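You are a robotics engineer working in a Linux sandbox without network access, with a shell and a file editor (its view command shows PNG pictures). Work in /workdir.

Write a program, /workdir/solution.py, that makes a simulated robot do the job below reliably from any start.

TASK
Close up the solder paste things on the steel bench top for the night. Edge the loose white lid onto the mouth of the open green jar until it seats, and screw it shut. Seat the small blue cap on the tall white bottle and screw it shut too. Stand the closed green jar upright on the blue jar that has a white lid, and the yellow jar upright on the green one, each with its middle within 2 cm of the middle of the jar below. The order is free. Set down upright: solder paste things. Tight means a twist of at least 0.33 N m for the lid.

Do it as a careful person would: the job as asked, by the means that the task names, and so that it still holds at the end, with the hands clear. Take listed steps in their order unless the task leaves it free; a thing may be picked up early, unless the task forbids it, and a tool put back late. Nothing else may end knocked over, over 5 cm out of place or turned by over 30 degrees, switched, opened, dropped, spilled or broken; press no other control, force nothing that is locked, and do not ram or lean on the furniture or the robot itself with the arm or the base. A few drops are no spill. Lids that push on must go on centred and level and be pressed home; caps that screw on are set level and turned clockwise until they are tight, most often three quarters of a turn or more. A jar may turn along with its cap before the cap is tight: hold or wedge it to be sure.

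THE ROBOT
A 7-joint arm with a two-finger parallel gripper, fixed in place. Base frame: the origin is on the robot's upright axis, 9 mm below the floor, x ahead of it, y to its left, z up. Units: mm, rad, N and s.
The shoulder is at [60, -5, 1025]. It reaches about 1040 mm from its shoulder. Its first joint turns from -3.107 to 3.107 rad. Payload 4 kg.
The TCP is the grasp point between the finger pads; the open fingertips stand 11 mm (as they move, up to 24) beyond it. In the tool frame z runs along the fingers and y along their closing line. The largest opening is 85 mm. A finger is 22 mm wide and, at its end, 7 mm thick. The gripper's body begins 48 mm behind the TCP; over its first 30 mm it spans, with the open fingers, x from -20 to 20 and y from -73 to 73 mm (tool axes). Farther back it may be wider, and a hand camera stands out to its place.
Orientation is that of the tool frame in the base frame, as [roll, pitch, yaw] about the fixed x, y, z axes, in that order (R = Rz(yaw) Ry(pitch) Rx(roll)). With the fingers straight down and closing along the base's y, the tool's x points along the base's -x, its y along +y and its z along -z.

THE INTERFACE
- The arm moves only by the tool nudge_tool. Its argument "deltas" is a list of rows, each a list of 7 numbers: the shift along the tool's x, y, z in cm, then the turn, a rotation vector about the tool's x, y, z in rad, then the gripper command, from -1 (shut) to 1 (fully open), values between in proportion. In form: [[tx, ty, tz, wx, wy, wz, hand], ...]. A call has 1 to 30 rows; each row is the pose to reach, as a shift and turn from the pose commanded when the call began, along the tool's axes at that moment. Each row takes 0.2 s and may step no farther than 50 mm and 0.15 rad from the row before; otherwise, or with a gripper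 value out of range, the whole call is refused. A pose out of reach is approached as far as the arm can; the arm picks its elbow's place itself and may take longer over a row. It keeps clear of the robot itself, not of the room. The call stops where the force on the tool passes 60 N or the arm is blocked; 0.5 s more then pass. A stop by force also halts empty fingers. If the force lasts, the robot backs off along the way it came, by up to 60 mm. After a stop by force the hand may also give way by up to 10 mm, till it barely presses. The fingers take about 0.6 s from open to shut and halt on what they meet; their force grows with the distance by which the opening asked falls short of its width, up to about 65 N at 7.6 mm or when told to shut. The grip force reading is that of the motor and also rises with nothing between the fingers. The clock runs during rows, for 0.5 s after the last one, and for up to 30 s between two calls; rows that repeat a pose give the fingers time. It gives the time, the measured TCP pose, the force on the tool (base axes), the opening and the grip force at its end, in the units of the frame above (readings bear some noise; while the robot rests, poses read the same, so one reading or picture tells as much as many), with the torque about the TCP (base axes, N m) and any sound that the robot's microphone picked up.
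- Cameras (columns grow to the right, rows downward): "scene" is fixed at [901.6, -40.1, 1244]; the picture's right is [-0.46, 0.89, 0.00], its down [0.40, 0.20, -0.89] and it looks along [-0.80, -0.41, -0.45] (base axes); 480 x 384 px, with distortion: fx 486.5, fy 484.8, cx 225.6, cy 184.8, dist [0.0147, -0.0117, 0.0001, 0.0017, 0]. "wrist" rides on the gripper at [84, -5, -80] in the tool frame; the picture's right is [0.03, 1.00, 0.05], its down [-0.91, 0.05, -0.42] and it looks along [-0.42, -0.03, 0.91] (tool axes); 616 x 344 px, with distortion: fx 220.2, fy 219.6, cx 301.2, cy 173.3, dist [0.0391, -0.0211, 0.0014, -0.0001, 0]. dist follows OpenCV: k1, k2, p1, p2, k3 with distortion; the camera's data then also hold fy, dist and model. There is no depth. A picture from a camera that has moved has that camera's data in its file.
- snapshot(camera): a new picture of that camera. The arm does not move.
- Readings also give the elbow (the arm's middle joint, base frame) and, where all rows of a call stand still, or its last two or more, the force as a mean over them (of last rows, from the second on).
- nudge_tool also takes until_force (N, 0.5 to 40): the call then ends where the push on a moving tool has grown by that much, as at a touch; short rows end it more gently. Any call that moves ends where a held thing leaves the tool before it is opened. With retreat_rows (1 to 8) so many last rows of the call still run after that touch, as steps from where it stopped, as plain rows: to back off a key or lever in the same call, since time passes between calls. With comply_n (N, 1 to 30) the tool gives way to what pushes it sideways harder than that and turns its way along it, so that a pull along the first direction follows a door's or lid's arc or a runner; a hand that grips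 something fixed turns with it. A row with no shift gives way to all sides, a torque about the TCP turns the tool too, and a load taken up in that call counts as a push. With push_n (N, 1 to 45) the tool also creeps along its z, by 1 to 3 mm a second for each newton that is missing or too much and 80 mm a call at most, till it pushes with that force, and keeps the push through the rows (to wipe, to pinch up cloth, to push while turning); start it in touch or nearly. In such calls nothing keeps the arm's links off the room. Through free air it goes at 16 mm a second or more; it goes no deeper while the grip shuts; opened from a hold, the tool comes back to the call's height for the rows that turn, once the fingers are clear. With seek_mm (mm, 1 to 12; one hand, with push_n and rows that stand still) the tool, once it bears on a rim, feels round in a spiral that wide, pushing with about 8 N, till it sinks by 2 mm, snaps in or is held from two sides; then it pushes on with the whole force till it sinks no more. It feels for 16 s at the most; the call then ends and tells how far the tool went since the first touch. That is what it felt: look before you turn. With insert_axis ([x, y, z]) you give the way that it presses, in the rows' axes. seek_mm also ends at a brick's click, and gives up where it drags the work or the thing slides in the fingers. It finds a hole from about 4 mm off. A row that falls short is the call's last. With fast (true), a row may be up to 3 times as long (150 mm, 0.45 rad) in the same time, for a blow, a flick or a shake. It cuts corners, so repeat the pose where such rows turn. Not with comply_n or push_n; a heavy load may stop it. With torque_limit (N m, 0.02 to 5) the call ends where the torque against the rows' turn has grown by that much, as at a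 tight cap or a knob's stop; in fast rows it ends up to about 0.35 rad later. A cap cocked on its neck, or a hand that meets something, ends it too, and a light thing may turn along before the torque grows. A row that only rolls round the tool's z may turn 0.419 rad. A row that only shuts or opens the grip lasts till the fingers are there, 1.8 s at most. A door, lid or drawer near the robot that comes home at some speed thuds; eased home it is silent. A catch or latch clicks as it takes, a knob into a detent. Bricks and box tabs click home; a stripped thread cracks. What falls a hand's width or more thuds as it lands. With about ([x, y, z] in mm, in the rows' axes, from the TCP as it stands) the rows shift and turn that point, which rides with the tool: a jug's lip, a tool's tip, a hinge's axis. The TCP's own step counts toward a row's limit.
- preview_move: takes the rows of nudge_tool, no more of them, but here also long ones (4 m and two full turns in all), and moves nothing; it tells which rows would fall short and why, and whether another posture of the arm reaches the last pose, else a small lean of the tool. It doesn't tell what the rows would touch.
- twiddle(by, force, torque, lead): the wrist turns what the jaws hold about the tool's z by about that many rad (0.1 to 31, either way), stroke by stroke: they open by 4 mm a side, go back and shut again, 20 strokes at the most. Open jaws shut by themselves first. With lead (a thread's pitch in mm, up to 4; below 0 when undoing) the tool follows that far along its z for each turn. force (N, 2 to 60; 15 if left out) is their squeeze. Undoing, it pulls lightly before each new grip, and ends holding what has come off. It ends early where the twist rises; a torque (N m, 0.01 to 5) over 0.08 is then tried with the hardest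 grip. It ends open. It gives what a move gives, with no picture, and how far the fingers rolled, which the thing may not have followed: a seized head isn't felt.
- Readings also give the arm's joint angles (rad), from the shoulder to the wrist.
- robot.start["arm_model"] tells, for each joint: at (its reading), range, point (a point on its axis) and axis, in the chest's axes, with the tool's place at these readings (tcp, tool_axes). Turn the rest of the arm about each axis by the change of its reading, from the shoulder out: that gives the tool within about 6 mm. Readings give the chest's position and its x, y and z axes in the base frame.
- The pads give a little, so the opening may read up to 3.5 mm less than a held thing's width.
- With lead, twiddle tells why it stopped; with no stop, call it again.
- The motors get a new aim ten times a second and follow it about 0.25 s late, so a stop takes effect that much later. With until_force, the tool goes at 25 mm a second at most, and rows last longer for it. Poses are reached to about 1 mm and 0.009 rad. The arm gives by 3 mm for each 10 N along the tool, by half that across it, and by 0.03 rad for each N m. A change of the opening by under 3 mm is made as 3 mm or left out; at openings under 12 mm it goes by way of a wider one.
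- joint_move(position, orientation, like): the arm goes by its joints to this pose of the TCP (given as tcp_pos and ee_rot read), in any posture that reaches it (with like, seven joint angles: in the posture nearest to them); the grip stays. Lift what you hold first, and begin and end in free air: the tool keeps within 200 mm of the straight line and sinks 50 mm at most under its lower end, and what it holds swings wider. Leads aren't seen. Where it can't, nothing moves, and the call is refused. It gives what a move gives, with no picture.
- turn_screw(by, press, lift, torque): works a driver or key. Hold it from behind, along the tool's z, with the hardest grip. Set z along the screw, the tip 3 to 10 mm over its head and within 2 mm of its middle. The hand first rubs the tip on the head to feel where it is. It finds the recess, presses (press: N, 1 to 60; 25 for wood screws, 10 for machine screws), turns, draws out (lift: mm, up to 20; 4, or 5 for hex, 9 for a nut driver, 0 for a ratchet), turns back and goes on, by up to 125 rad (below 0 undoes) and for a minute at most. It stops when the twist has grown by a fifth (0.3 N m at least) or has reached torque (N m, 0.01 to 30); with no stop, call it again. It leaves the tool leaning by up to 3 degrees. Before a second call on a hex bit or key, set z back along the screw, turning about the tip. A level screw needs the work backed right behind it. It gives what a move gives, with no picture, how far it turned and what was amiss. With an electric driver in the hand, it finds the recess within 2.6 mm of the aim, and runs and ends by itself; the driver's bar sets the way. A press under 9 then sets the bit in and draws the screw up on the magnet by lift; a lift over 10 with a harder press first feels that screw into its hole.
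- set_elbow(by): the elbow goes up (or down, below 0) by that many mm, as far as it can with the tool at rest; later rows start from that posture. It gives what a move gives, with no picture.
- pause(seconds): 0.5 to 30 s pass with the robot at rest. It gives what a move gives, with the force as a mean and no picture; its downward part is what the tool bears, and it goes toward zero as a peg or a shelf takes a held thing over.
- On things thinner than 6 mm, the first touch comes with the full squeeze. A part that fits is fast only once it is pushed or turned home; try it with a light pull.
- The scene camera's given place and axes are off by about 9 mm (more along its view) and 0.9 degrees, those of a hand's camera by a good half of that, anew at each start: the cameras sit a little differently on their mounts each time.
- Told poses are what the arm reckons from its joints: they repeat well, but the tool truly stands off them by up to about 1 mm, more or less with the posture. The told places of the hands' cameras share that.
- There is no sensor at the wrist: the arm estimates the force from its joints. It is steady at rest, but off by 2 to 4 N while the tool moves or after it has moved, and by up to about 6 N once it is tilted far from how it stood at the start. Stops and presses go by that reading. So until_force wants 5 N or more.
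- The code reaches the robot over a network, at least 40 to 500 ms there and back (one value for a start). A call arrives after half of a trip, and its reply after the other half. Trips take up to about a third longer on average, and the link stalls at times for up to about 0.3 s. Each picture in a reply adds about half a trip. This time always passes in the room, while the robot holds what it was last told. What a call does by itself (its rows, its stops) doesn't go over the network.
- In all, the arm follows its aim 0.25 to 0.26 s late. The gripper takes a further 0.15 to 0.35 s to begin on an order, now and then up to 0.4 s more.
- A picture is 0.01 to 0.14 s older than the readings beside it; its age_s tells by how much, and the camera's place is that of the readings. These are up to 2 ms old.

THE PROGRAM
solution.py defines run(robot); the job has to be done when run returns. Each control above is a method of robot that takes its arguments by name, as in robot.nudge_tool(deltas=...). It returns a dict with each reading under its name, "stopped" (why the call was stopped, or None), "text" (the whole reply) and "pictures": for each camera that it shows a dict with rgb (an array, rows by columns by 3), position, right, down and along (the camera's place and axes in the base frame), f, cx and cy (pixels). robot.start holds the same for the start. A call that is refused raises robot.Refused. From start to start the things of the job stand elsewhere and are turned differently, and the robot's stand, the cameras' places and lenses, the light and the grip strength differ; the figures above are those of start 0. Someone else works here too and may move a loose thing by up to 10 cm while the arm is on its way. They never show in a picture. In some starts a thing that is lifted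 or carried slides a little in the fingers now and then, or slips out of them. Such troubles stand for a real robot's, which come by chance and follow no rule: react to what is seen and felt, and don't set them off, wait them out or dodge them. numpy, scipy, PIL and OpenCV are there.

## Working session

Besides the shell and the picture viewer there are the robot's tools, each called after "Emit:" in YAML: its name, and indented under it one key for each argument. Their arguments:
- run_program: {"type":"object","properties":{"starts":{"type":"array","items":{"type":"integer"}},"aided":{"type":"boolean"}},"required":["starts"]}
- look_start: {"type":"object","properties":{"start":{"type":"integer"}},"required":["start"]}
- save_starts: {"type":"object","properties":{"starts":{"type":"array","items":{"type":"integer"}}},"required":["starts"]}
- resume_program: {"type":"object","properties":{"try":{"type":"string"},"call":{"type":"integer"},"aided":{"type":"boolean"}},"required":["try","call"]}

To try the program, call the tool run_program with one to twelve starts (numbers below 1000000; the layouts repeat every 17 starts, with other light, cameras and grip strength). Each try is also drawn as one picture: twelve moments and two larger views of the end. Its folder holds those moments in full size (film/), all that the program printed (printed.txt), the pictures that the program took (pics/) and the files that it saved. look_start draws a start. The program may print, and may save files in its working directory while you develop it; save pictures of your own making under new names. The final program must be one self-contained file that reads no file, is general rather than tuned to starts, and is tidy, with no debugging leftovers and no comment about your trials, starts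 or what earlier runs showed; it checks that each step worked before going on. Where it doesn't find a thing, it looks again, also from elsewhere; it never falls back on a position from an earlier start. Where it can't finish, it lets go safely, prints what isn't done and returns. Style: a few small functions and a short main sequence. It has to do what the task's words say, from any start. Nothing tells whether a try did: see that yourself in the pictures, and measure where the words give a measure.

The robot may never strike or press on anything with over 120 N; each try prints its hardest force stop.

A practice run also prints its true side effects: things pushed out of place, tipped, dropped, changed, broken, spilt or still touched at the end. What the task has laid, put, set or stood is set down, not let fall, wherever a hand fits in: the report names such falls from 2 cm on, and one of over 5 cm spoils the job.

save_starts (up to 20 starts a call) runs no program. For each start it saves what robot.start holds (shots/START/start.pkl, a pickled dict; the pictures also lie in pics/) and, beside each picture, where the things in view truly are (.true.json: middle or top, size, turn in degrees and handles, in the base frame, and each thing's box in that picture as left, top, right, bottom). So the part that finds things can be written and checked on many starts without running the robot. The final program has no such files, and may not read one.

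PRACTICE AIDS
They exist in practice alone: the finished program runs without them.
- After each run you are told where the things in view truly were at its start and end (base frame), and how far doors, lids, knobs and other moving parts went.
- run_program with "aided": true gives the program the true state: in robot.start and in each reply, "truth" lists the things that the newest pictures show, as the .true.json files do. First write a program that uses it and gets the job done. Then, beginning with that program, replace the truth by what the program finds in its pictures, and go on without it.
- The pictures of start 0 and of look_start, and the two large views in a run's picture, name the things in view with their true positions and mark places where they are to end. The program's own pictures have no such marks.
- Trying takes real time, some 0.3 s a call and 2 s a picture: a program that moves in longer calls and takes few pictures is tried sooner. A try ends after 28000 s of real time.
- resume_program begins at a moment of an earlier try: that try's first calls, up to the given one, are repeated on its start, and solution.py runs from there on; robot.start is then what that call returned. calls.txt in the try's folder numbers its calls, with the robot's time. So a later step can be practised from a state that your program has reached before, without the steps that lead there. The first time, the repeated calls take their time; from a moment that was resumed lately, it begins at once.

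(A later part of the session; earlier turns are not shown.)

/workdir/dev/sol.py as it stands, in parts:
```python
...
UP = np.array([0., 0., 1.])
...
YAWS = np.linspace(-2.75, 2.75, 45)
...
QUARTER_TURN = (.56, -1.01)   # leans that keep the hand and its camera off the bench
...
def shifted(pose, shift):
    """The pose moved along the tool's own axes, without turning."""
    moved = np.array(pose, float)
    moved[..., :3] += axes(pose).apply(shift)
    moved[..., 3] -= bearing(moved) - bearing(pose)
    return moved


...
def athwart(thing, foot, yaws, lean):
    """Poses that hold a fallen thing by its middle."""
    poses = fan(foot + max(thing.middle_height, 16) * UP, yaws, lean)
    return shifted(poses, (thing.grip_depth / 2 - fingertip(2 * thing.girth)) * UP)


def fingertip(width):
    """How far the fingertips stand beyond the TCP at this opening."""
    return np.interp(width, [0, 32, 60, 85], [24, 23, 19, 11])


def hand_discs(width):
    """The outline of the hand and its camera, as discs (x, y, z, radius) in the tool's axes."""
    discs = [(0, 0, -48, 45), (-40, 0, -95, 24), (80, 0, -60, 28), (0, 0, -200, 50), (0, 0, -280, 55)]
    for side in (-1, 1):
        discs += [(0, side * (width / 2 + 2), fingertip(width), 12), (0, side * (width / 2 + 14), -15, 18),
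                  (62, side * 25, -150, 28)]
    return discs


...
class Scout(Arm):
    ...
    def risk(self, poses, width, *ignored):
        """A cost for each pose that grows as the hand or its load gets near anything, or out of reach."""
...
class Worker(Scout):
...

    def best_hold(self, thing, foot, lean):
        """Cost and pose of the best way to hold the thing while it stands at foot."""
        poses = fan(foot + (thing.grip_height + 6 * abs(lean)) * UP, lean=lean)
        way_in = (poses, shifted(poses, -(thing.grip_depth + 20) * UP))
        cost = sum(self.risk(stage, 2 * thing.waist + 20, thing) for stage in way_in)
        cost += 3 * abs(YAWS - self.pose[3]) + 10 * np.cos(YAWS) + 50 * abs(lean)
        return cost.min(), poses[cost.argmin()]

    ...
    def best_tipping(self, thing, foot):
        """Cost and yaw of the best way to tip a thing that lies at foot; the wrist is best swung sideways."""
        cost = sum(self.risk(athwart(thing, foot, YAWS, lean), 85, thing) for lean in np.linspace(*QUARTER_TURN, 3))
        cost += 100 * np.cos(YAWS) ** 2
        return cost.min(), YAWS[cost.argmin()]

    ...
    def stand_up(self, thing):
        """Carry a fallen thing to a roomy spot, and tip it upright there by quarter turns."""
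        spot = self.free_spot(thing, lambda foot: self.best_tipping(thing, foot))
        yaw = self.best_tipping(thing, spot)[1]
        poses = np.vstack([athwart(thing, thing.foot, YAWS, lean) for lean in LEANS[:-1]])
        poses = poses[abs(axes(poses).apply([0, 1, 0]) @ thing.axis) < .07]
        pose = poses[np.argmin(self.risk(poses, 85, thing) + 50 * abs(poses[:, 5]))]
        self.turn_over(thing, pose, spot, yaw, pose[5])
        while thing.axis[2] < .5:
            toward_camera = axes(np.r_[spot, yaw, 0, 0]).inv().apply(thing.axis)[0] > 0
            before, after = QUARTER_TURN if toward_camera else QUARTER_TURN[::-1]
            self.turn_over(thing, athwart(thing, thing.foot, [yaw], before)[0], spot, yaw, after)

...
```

Emit:
run_program:
  starts: [1,3,9]
  aided: true

```text
start 1: the program ran to its end; ended at 859 s after 474 calls; force stops 0; side effects: none; picture: runs/018_start1/film.png
truly, at the start (base frame, mm): solder paste jar middle [520.0, -217.0, 801.0], turned -92.0 degrees; alcohol bottle middle [202.0, -328.0, 862.0], turned -114.0 degrees; solder paste jar middle [526.0, -72.0, 801.0], turned -138.0 degrees; solder paste jar middle [637.0, 4.0, 801.0], turned 63.0 degrees; lid middle [344.0, -215.0, 777.0], turned 93.0 degrees; viscometer spindle middle [554.0, -492.0, 1001.0], turned to 0.0 degrees (shut 0.0, open 360.0); viscometer head middle [586.0, -526.0, 1092.0], slid to 0.0 (shut 0.0, open 53.0); lid middle [456.0, -300.0, 773.0], turned 95.0 degrees
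truly, at the end (base frame, mm): solder paste jar middle [520.0, -217.0, 801.0], turned -92.0 degrees; alcohol bottle middle [202.0, -328.0, 862.0], turned -114.0 degrees; solder paste jar middle [517.0, -84.0, 801.0], turned -152.0 degrees; solder paste jar middle [633.0, 11.0, 801.0], turned 59.0 degrees; lid middle [409.0, -292.0, 773.0], turned -97.0 degrees; lid middle [381.0, -195.0, 777.0], turned 132.0 degrees; viscometer power switch middle [490.0, -430.0, 810.0], turned to 0.0 degrees (shut 0.0, open 90.0); spatulas drawer middle [456.0, -237.0, 608.0], slid to 0.0 (shut 0.0, open 346.0); lid middle [517.0, -84.0, 831.0], turned -152.0 degrees; paste mixer start button middle [673.0, -183.0, 816.0], slid to -0.0 (shut 0.0, open 4.0); viscometer spindle middle [554.0, -492.0, 1001.0], turned to 0.0 degrees (shut 0.0, open 360.0); paste mixer time dial middle [735.0, -110.0, 810.0], turned to 0.0 degrees (shut 0.0, open 180.0); lid middle [633.0, 11.0, 831.0], turned 59.0 degrees; viscometer head middle [586.0, -526.0, 1092.0], slid to 0.0 (shut 0.0, open 53.0)
truly, parts that move: viscometer spindle turns from 0 (shut) to 360 (open) degrees: 0 at the start, 0 to 0 on the way, 0 at the end; viscometer head slides from 0 (shut) to 53 (open) mm: 0 at the start, 0 to 0 on the way, 0 at the end; viscometer power switch turns from 0 (shut) to 90 (open) degrees: 0 at the start, 0 to 0 on the way, 0 at the end; paste mixer start button slides from 0 (shut) to 4 (open) mm: -0 at the start, -0 to -0 on the way, -0 at the end; paste mixer lid turns from 0 (shut) to 85 (open) degrees: -0 at the start, -0 to -0 on the way, -0 at the end; paste mixer time dial turns from 0 (shut) to 180 (open) degrees: 0 at the start, 0 to 0 on the way, 0 at the end; spatulas drawer slides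 from 0 (shut) to 346 (open) mm: 0 at the start, 0 to 0 on the way, 0 at the end; paste mixer power switch turns from 0 (shut) to 90 (open) degrees: 0 at the start, 0 to 0 on the way, 0 at the end
KNOCK yellow jar 1 [634.  -2. 765.] 24 1.25
Trouble: the yellow jar is not standing where it was.
RIGHTED True
KNOCK cap 1 [ 380. -192.  765.] 3 1.75
Trouble: the cap is not standing where it was.
RIGHTED True
KNOCK lid 2 [ 409. -292.  765.] 54 1.875
Trouble: the lid is upside down.
RIGHTED True

start 3: the program crashed; ended at 235 s after 96 calls; force stops 0; side effects: old paste/cap is still touched; picture: runs/018_start3/film.png
truly, at the start (base frame, mm): solder paste jar middle [549.0, -444.0, 854.0], turned -145.0 degrees; alcohol bottle middle [234.0, -374.0, 921.0], turned 39.0 degrees; solder paste jar middle [559.0, -156.0, 854.0], turned -161.0 degrees; solder paste jar middle [646.0, -58.0, 854.0], turned 61.0 degrees; lid middle [355.0, -315.0, 828.0], turned 0.0 degrees; lid middle [559.0, -156.0, 887.0], turned -161.0 degrees; lid middle [470.0, -378.0, 825.0], turned 25.0 degrees; viscometer spindle middle [607.0, -574.0, 1071.0], turned to 0.0 degrees (shut 0.0, open 360.0); viscometer power switch middle [537.0, -509.0, 864.0], turned to 0.0 degrees (shut 0.0, open 90.0); lid middle [646.0, -58.0, 887.0], turned 61.0 degrees; viscometer head middle [643.0, -611.0, 1169.0], slid to 0.0 (shut 0.0, open 58.0); paste mixer start button middle [729.0, -238.0, 871.0], slid to -0.0 (shut 0.0, open 4.0)
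truly, at the end (base frame, mm): solder paste jar middle [549.0, -444.0, 854.0], turned -145.0 degrees; alcohol bottle middle [234.0, -374.0, 921.0], turned 39.0 degrees; solder paste jar middle [559.0, -156.0, 854.0], turned -161.0 degrees; solder paste jar middle [645.0, -57.0, 854.0], turned 60.0 degrees; lid middle [645.0, -57.0, 887.0], turned 60.0 degrees; lid middle [559.0, -156.0, 887.0], turned -161.0 degrees; paste mixer time dial middle [795.0, -158.0, 864.0], turned to 0.0 degrees (shut 0.0, open 180.0); paste mixer start button middle [729.0, -238.0, 871.0], slid to -0.0 (shut 0.0, open 4.0); paste mixer power switch middle [865.0, -83.0, 864.0], turned to 0.0 degrees (shut 0.0, open 90.0); spatulas drawer middle [496.0, -301.0, 645.0], slid to 0.0 (shut 0.0, open 374.0); lid middle [470.0, -378.0, 825.0], turned 25.0 degrees; paste mixer lid middle [904.0, -260.0, 1032.0], turned to -0.0 degrees (shut 0.0, open 85.0); lid middle [355.0, -315.0, 828.0], turned 0.0 degrees; paste spatula middle [405.0, -230.0, 625.0], turned -123.0 degrees
truly, parts that move: viscometer spindle turns from 0 (shut) to 360 (open) degrees: 0 at the start, 0 to 0 on the way, 0 at the end; viscometer power switch turns from 0 (shut) to 90 (open) degrees: 0 at the start, 0 to 0 on the way, 0 at the end; viscometer head slides from 0 (shut) to 58 (open) mm: 0 at the start, 0 to 0 on the way, 0 at the end; paste mixer start button slides from 0 (shut) to 4 (open) mm: -0 at the start, -0 to -0 on the way, -0 at the end; paste mixer time dial turns from 0 (shut) to 180 (open) degrees: 0 at the start, 0 to 0 on the way, 0 at the end; paste mixer lid turns from 0 (shut) to 85 (open) degrees: -0 at the start, -0 to -0 on the way, -0 at the end; spatulas drawer slides from 0 (shut)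 to 374 (open) mm: 0 at the start, 0 to 0 on the way, 0 at the end; paste mixer power switch turns from 0 (shut) to 90 (open) degrees: 0 at the start, 0 to 0 on the way, 0 at the end
KNOCK yellow jar 1 [645. -58. 817.] 42 -1.5
Traceback (most recent call last):
  File "solution.py", line 962, in run
    try: _run(_Proxy(robot))
         ~~~~^^^^^^^^^^^^^^^
  File "solution.py", line 897, in run
    _knock(worker, thing, turns, rng.choice([-1, 1]) * rng.uniform(1.4, 2.7))
    ~~~~~~^^^^^^^^^^^^^^^^^^^^^^^^^^^^^^^^^^^^^^^^^^^^^^^^^^^^^^^^^^^^^^^^^^^
  File "solution.py", line 888, in _knock
    worker.turn_over(thing, athwart(thing, thing.foot, [y], .56)[0], spot, y, -1.01)
    ~~~~~~~~~~~~~~~~^^^^^^^^^^^^^^^^^^^^^^^^^^^^^^^^^^^^^^^^^^^^^^^^^^^^^^^^^^^^^^^^
  File "solution.py", line 667, in turn_over
    self.grasp(thing, pose, 2 * thing.girth)
    ~~~~~~~~~~^^^^^^^^^^^^^^^^^^^^^^^^^^^^^^
  File "solution.py", line 615, in grasp
    raise Surprise(f'the hand met something on its way to the {thing.name}')
<run_path>.Surprise: the hand met something on its way to the yellow jar

start 9: the program crashed; ended at 191 s after 94 calls; force stops 0; side effects: old paste/cap is still touched; picture: runs/018_start9/film.png
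truly, at the start (base frame, mm): solder paste jar middle [357.0, -497.0, 881.0], turned -1.0 degrees; alcohol bottle middle [-2.0, -459.0, 950.0], turned 172.0 degrees; solder paste jar middle [426.0, -368.0, 881.0], turned -177.0 degrees; solder paste jar middle [556.0, -374.0, 881.0], turned -6.0 degrees; lid middle [426.0, -368.0, 915.0], turned -177.0 degrees; lid middle [556.0, -374.0, 915.0], turned -6.0 degrees; lid middle [162.0, -375.0, 855.0], turned 19.0 degrees; paste mixer start button middle [441.0, -571.0, 898.0], slid to -0.0 (shut 0.0, open 4.0); paste mixer time dial middle [546.0, -552.0, 892.0], turned to 0.0 degrees (shut 0.0, open 180.0); lid middle [217.0, -513.0, 851.0], turned 48.0 degrees
truly, at the end (base frame, mm): solder paste jar middle [357.0, -497.0, 881.0], turned -1.0 degrees; alcohol bottle middle [-2.0, -459.0, 950.0], turned 172.0 degrees; solder paste jar middle [426.0, -368.0, 881.0], turned -177.0 degrees; solder paste jar middle [544.0, -375.0, 881.0], turned -7.0 degrees; lid middle [544.0, -375.0, 915.0], turned -7.0 degrees; lid middle [426.0, -368.0, 915.0], turned -177.0 degrees; paste mixer time dial middle [546.0, -552.0, 892.0], turned to 0.0 degrees (shut 0.0, open 180.0); paste mixer power switch middle [651.0, -541.0, 892.0], turned to 0.0 degrees (shut 0.0, open 90.0); lid middle [217.0, -513.0, 851.0], turned 48.0 degrees; paste mixer lid middle [562.0, -705.0, 1064.0], turned to -0.0 degrees (shut 0.0, open 85.0); spatulas drawer middle [218.0, -462.0, 667.0], slid to 0.0 (shut 0.0, open 384.0); paste spatula middle [194.0, -340.0, 645.0], turned -170.0 degrees
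truly, parts that move: paste mixer start button slides from 0 (shut) to 4 (open) mm: -0 at the start, -0 to -0 on the way, -0 at the end; paste mixer time dial turns from 0 (shut) to 180 (open) degrees: 0 at the start, 0 to 0 on the way, 0 at the end; paste mixer lid turns from 0 (shut) to 85 (open) degrees: -0 at the start, -0 to -0 on the way, -0 at the end; viscometer spindle turns from 0 (shut) to 360 (open) degrees: 0 at the start, 0 to 0 on the way, 0 at the end; viscometer power switch turns from 0 (shut) to 90 (open) degrees: 0 at the start, 0 to 0 on the way, 0 at the end; viscometer head slides from 0 (shut) to 59 (open) mm: 0 at the start, 0 to 0 on the way, 0 at the end; paste mixer power switch turns from 0 (shut) to 90 (open) degrees: 0 at the start, 0 to 0 on the way, 0 at the end; spatulas drawer slides from 0 (shut) to 384 (open) mm: 0 at the start, 0 to 0 on the way, 0 at the end
KNOCK yellow jar 1 [ 545. -375.  843.] 6 -1.75
Traceback (most recent call last):
  File "solution.py", line 962, in run
    try: _run(_Proxy(robot))
         ~~~~^^^^^^^^^^^^^^^
  File "solution.py", line 897, in run
    _knock(worker, thing, turns, rng.choice([-1, 1]) * rng.uniform(1.4, 2.7))
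    ~~~~~~^^^^^^^^^^^^^^^^^^^^^^^^^^^^^^^^^^^^^^^^^^^^^^^^^^^^^^^^^^^^^^^^^^^
  File "solution.py", line 888, in _knock
    worker.turn_over(thing, athwart(thing, thing.foot, [y], .56)[0], spot, y, -1.01)
    ~~~~~~~~~~~~~~~~^^^^^^^^^^^^^^^^^^^^^^^^^^^^^^^^^^^^^^^^^^^^^^^^^^^^^^^^^^^^^^^^
  File "solution.py", line 667, in turn_over
    self.grasp(thing, pose, 2 * thing.girth)
    ~~~~~~~~~~^^^^^^^^^^^^^^^^^^^^^^^^^^^^^^
  File "solution.py", line 615, in grasp
    raise Surprise(f'the hand met something on its way to the {thing.name}')
<run_path>.Surprise: the hand met something on its way to the yellow jar
```

```bash
cd /workdir; sed -n '/KNOCK yellow/,/KNOCK cap/p' runs/018_start1/log.txt | grep -v -e sweep -e settle -e search -e mount -e ' pic ' -e 'let_go>grip' -e 'approach>grip' | cut -c1-175 | sed 's/put_right>//; s/_knock>//; s/stand_up>//; s/turn_over>//; s/ Tz [-0-9.]*//' | tail -52; grep -e 'TRUE.* lid' -e FALLEN -e '##' -e feel_top runs/018_start1/log.txt | grep -v '^t' | tail -16
```

```text
t199 travel>move 12 634.0 -0.1 821.1 | 1.25 0.003 -1.011 F -0.3 -2.4 -8.4 w 61.1 g 43.4 q7 1.60 ez 1101 
t201 lower>move 2 635.1 0.6 794.8 | 1.25 -0.002 -1.014 F -2.2 -4.0 -7.1 w 61.1 g 43.1 q7 1.64 ez 1080 stopped in row 2: the force on the tool changed 
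t204 let_go>move 3 618.0 -50.5 828.5 | 1.34 -0.003 -1.014 F -0.5 -2.6 -3.2 w 81.1 g 0.0 q7 1.65 ez 1101 
t208 approach>travel>move 3 618.2 -51.4 915.1 | 1.34 -0.002 -1.014 F -0.3 -4.3 -4.7 w 85.3 g 0.0 q7 1.56 ez 1158 
t211 approach>travel>move 10 634.3 -1.3 916.0 | 1.25 0.004 -0.004 F 0.8 1.2 -3.2 w 84.8 g 0.0 q7 0.93 ez 1310 
t213 approach>travel>move 2 634.8 -0.7 876.1 | 1.25 -0.002 0.002 F 0.7 -0.3 -1.6 w 85.3 g 0.1 q7 0.90 ez 1299 
t217 grasp>move 3 635.1 -0.4 795.5 | 1.26 -0.002 0.002 F -0.7 -1.1 0.1 w 84.8 g 0.0 q7 0.86 ez 1264 
t218 grasp>grip 1 635.3 -0.5 796.4 | 1.26 -0.001 0.005 F -0.4 -0.7 0.0 w 60.8 g 35.8 q7 0.86 ez 1264 
t220 grasp>move 1 634.6 -0.8 819.9 | 1.25 -0.001 0.002 F 0.3 -0.5 -7.6 w 60.8 g 35.2 q7 0.87 ez 1276 
t221 travel>move 2 634.2 -0.2 864.7 | 1.25 -0.001 0.000 F -1.0 -0.2 -8.0 w 60.8 g 34.9 q7 0.90 ez 1294 
t227 travel>move 27 588.6 1.5 865.6 | -2.30 -0.004 0.000 F 0.3 -0.5 -7.1 w 60.8 g 35.5 q7 -2.16 ez 1348 
t231 travel>move 3 637.1 2.5 819.8 | -2.31 0.004 0.000 F -0.6 0.0 -6.5 w 60.8 g 35.2 q7 -2.17 ez 1302 
t233 lower>move 2 637.9 2.2 796.4 | -2.30 0.004 0.000 F -1.2 -1.5 -6.4 w 60.8 g 35.0 q7 -2.15 ez 1291 stopped in row 2: the force on the tool changed
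t235 let_go>move 3 637.0 3.2 859.9 | -2.30 0.004 0.000 F 0.2 -1.0 -1.8 w 81.1 g 0.0 q7 -2.16 ez 1318 
t238 locate>look_down_on>travel>move 2 637.5 2.1 900.6 | -2.30 0.006 0.002 F -1.0 -0.6 -2.7 w 85.3 g 0.0 q7 -2.17 ez 1331 
t239 locate>look_down_on>travel>move 4 679.6 76.7 897.9 | -2.24 -0.006 -0.002 F -0.1 -0.6 -1.1 w 85.3 g 0.0 q7 -2.14 ez 1292 
t240 locate>look_down_on>travel>move 1 680.6 76.6 886.9 | -2.24 -0.005 0.002 F -0.6 -0.5 -1.7 w 85.3 g 0.1 q7 -2.14 ez 1289 
   TRUE 25 te jar [517. -84. 801.] tilt 0 rel [222.3  57.   86. ]
   TRUE 25 te jar [630.   7. 798.] tilt 90 rel [86.1  7.  89.1]
   TRUE 25 lid [650.  30. 798.] tilt 90 rel [56.1  1.7 89.1]
   TRUE 25 lid [517. -84. 831.] tilt 0 rel [222.2  57.1  56. ]
   pinpoint yellow jar [637.9   2.2 837.8] None 
## Trouble: the yellow jar is not standing where it was.
t243 free_hand>let_go>move 3 680.8 76.5 951.9 | -2.24 -0.002 0.003 F -0.2 -1.1 -1.3 w 85.3 g 0.0 q7 -2.15 ez 1304 
   FALLEN yellow jar 0.8835026636967871 [633.9   10.2  765.33] [0.71 0.71 0.  ]
   RES free_spot [] [633.9   10.2  765.33]
t337 approach>travel>move 30 285.8 -127.7 1005.4 | -0.24 0.194 0.005 F -0.5 -2.0 -1.3 w 85.3 g 0.1 q7 0.13 ez 1445 
t353 approach>travel>move 22 634.4 11.2 876.9 | 0.75 -0.002 0.000 F -0.9 -1.0 -2.5 w 85.3 g 0.1 q7 0.50 ez 1311 
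t359 grasp>move 3 633.0 10.7 794.9 | 0.75 0.007 -0.000 F 0.4 -1.3 -1.8 w 85.3 g 0.1 q7 0.46 ez 1277 
t362 grasp>grip 1 633.9 9.8 796.6 | 0.75 -0.002 0.001 F -0.2 -1.2 -2.2 w 62.9 g 51.5 q7 0.45 ez 1278 
t364 grasp>move 1 634.6 11.3 820.1 | 0.75 0.001 0.000 F 0.2 0.1 -7.6 w 62.9 g 52.0 q7 0.47 ez 1288 
t368 travel>move 19 633.9 9.8 820.8 | -1.87 -0.002 -0.005 F -0.7 -0.1 -6.2 w 62.9 g 51.3 q7 -1.75 ez 1304 
t370 lower>move 2 633.8 10.2 796.7 | -1.87 -0.002 -0.005 F -0.4 -1.8 -6.7 w 62.9 g 52.2 q7 -1.74 ez 1293 stopped in row 2: the force on th
t373 let_go>move 3 633.2 10.1 861.3 | -1.87 0.002 0.002 F -0.1 0.4 -2.7 w 83.2 g 0.1 q7 -1.74 ez 1321 
t375 approach>travel>move 2 633.4 10.4 899.4 | -1.87 -0.000 0.000 F -0.4 -0.8 -2.4 w 83.2 g 0.1 q7 -1.75 ez 1333 
t377 approach>travel>move 6 622.4 -30.5 900.3 | -1.80 -0.001 0.558 F -0.4 -2.0 -2.3 w 83.2 g 0.1 q7 -1.22 ez 1332 
t379 approach>travel>move 2 622.2 -29.8 864.1 | -1.80 -0.001 0.557 F 0.4 -2.1 -2.8 w 83.2 g 0.1 q7 -1.17 ez 1318 
t384 grasp>move 4 634.8 10.9 797.5 | -1.88 0.005 0.563 F 0.4 -1.6 -2.3 w 83.2 g 0.1 q7 -1.12 ez 1284 
t386 grasp>grip 1 633.8 11.1 794.9 | -1.88 -0.007 0.560 F -0.5 -0.3 -2.5 w 60.3 g 34.4 q7 -1.13 ez 1282 
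t387 grasp>move 1 633.1 10.9 820.5 | -1.88 0.003 0.558 F -0.9 -1.3 -8.3 w 60.3 g 34.2 q7 -1.17 ez 1298 
t390 travel>move 12 635.1 9.2 826.4 | -1.88 0.002 -1.003 F -0.2 1.1 -6.3 w 60.3 g 34.4 q7 -2.09 ez 1100 
t393 lower>move 2 632.9 8.4 803.2 | -1.87 0.001 -1.012 F -0.8 3.8 -5.4 w 60.3 g 34.5 q7 -2.11 ez 1085 stopped in row 2: the force on the 
t395 let_go>move 3 648.1 60.4 837.1 | -1.96 0.001 -1.012 F -1.6 1.3 -1.6 w 80.9 g 0.0 q7 -2.06 ez 1045 
t398 locate>look_down_on>travel>move 4 597.6 54.5 922.3 | -1.96 0.002 -1.012 F -0.8 1.7 -1.6 w 84.8 g 0.0 q7 -2.06 ez 1169 
t401 locate>look_down_on>travel>move 10 655.1 93.5 921.9 | -2.01 0.001 -0.005 F -0.4 -1.3 -3.8 w 85.3 g 0.0 q7 -1.83 ez 1313 
t404 locate>look_down_on>travel>move 2 654.8 92.6 886.9 | -2.02 -0.004 0.007 F -0.9 -0.9 -1.7 w 84.8 g 0.1 q7 -1.82 ez 1305 
   TRUE 45 te jar [633.  11. 801.] tilt 0 rel [85.  -2.1 85.2]
   TRUE 45 lid [633.  11. 831.] tilt 0 rel [84.8 -2.  55.2]
   pinpoint yellow jar [633.26   9.65 837.8 ] [0.4 0.4 0. ] err [ 0.66 -0.95  2.8 ]
## RIGHTED True
   RES free_spot [] [ 380.13 -191.97  765.33]
## KNOCK cap 1 [ 380. -192.  765.] 3 1.75
   TRUE 45 lid [633.  11. 831.] tilt 0 rel [84.8 -2.  55.2]
## RIGHTED True
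## KNOCK cap 1 [ 380. -192.  765.] 3 1.75
   TRUE 48 lid [ 347. -222.  785.] tilt 90 rel [86. -9. 50.]
## Trouble: the cap is not standing where it was.
   FALLEN cap 0.8991340057848974 [ 349.33 -223.8   765.33] [0.97 0.26 0.  ]
   TRUE 68 lid [ 381. -195.  777.] tilt 0 rel [84.9 -3.  57.8]
   RES feel_top [10] 786.9
## RIGHTED True
## KNOCK lid 2 [ 409. -292.  765.] 54 1.875
   TRUE 71 lid [ 457. -303.  774.] tilt 180 rel [84.6 -1.6 53.3]
   RES feel_top [10] 769.5
## Trouble: the lid is upside down.
   TRUE 72 lid [ 409. -292.  773.] tilt 0 rel [86.3 -1.3 54. ]
   RES feel_top [10] 780.3
## RIGHTED True
```

```bash
cd /workdir; python - <<'EOF'
s=open('dev/sol.py').read()
def rep(a,b):
    global s
    assert s.count(a)==1,a
    s=s.replace(a,b)
rep('''    """Poses that hold a fallen thing by its middle."""''','''    """Poses that hold a fallen thing with its middle between the fingertips."""''')
rep("(thing.grip_depth / 2 - fingertip(2 * thing.girth))","(8 - fingertip(2 * thing.girth))")
rep('''    discs = [(0, 0, -48, 45), (-40, 0, -95, 24), (80, 0, -60, 28), (0, 0, -200, 50), (0, 0, -280, 55)]
''','''    discs = [(0, 0, -48, 45), (0, 0, -120, 45), (0, 0, -200, 50), (0, 0, -280, 55), (-40, 0, -95, 24), (80, 0, -60, 28)]
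''')
rep('''                  (62, side * 25, -150, 28)]''','''                  (0, side * 50, -55, 22), (62, side * 25, -150, 28)]''')
rep('''    def best_hold(self, thing, foot, lean):''','''    def access(self, thing, poses, width, gap):
        """The risk of each pose for gripping the thing, and of coming at it from this gap."""
        return sum(self.risk(stage, width + 20, thing) for stage in (poses, shifted(poses, -gap * UP)))

    def best_hold(self, thing, foot, lean):''')
rep('''        way_in = (poses, shifted(poses, -(thing.grip_depth + 20) * UP))
        cost = sum(self.risk(stage, 2 * thing.waist + 20, thing) for stage in way_in)
''','''        cost = self.access(thing, poses, 2 * thing.waist, thing.grip_depth + 20)
''')
rep('''        cost = sum(self.risk(athwart(thing, foot, YAWS, lean), 85, thing) for lean in np.linspace(*QUARTER_TURN, 3))
''','''        cost = sum(self.access(thing, athwart(thing, foot, YAWS, lean), 65, 80) for lean in (0, *QUARTER_TURN))
''')
rep("self.risk(poses, 85, thing) + 50 * abs(poses[:, 5])","self.access(thing, poses, 65, 80) + 50 * abs(poses[:, 5])")
open('dev/sol.py','w').write(s)
EOF
cat dev/sol.py dev/wrap.py > solution.py; python -c "import solution"
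```

```text
(no output)
```

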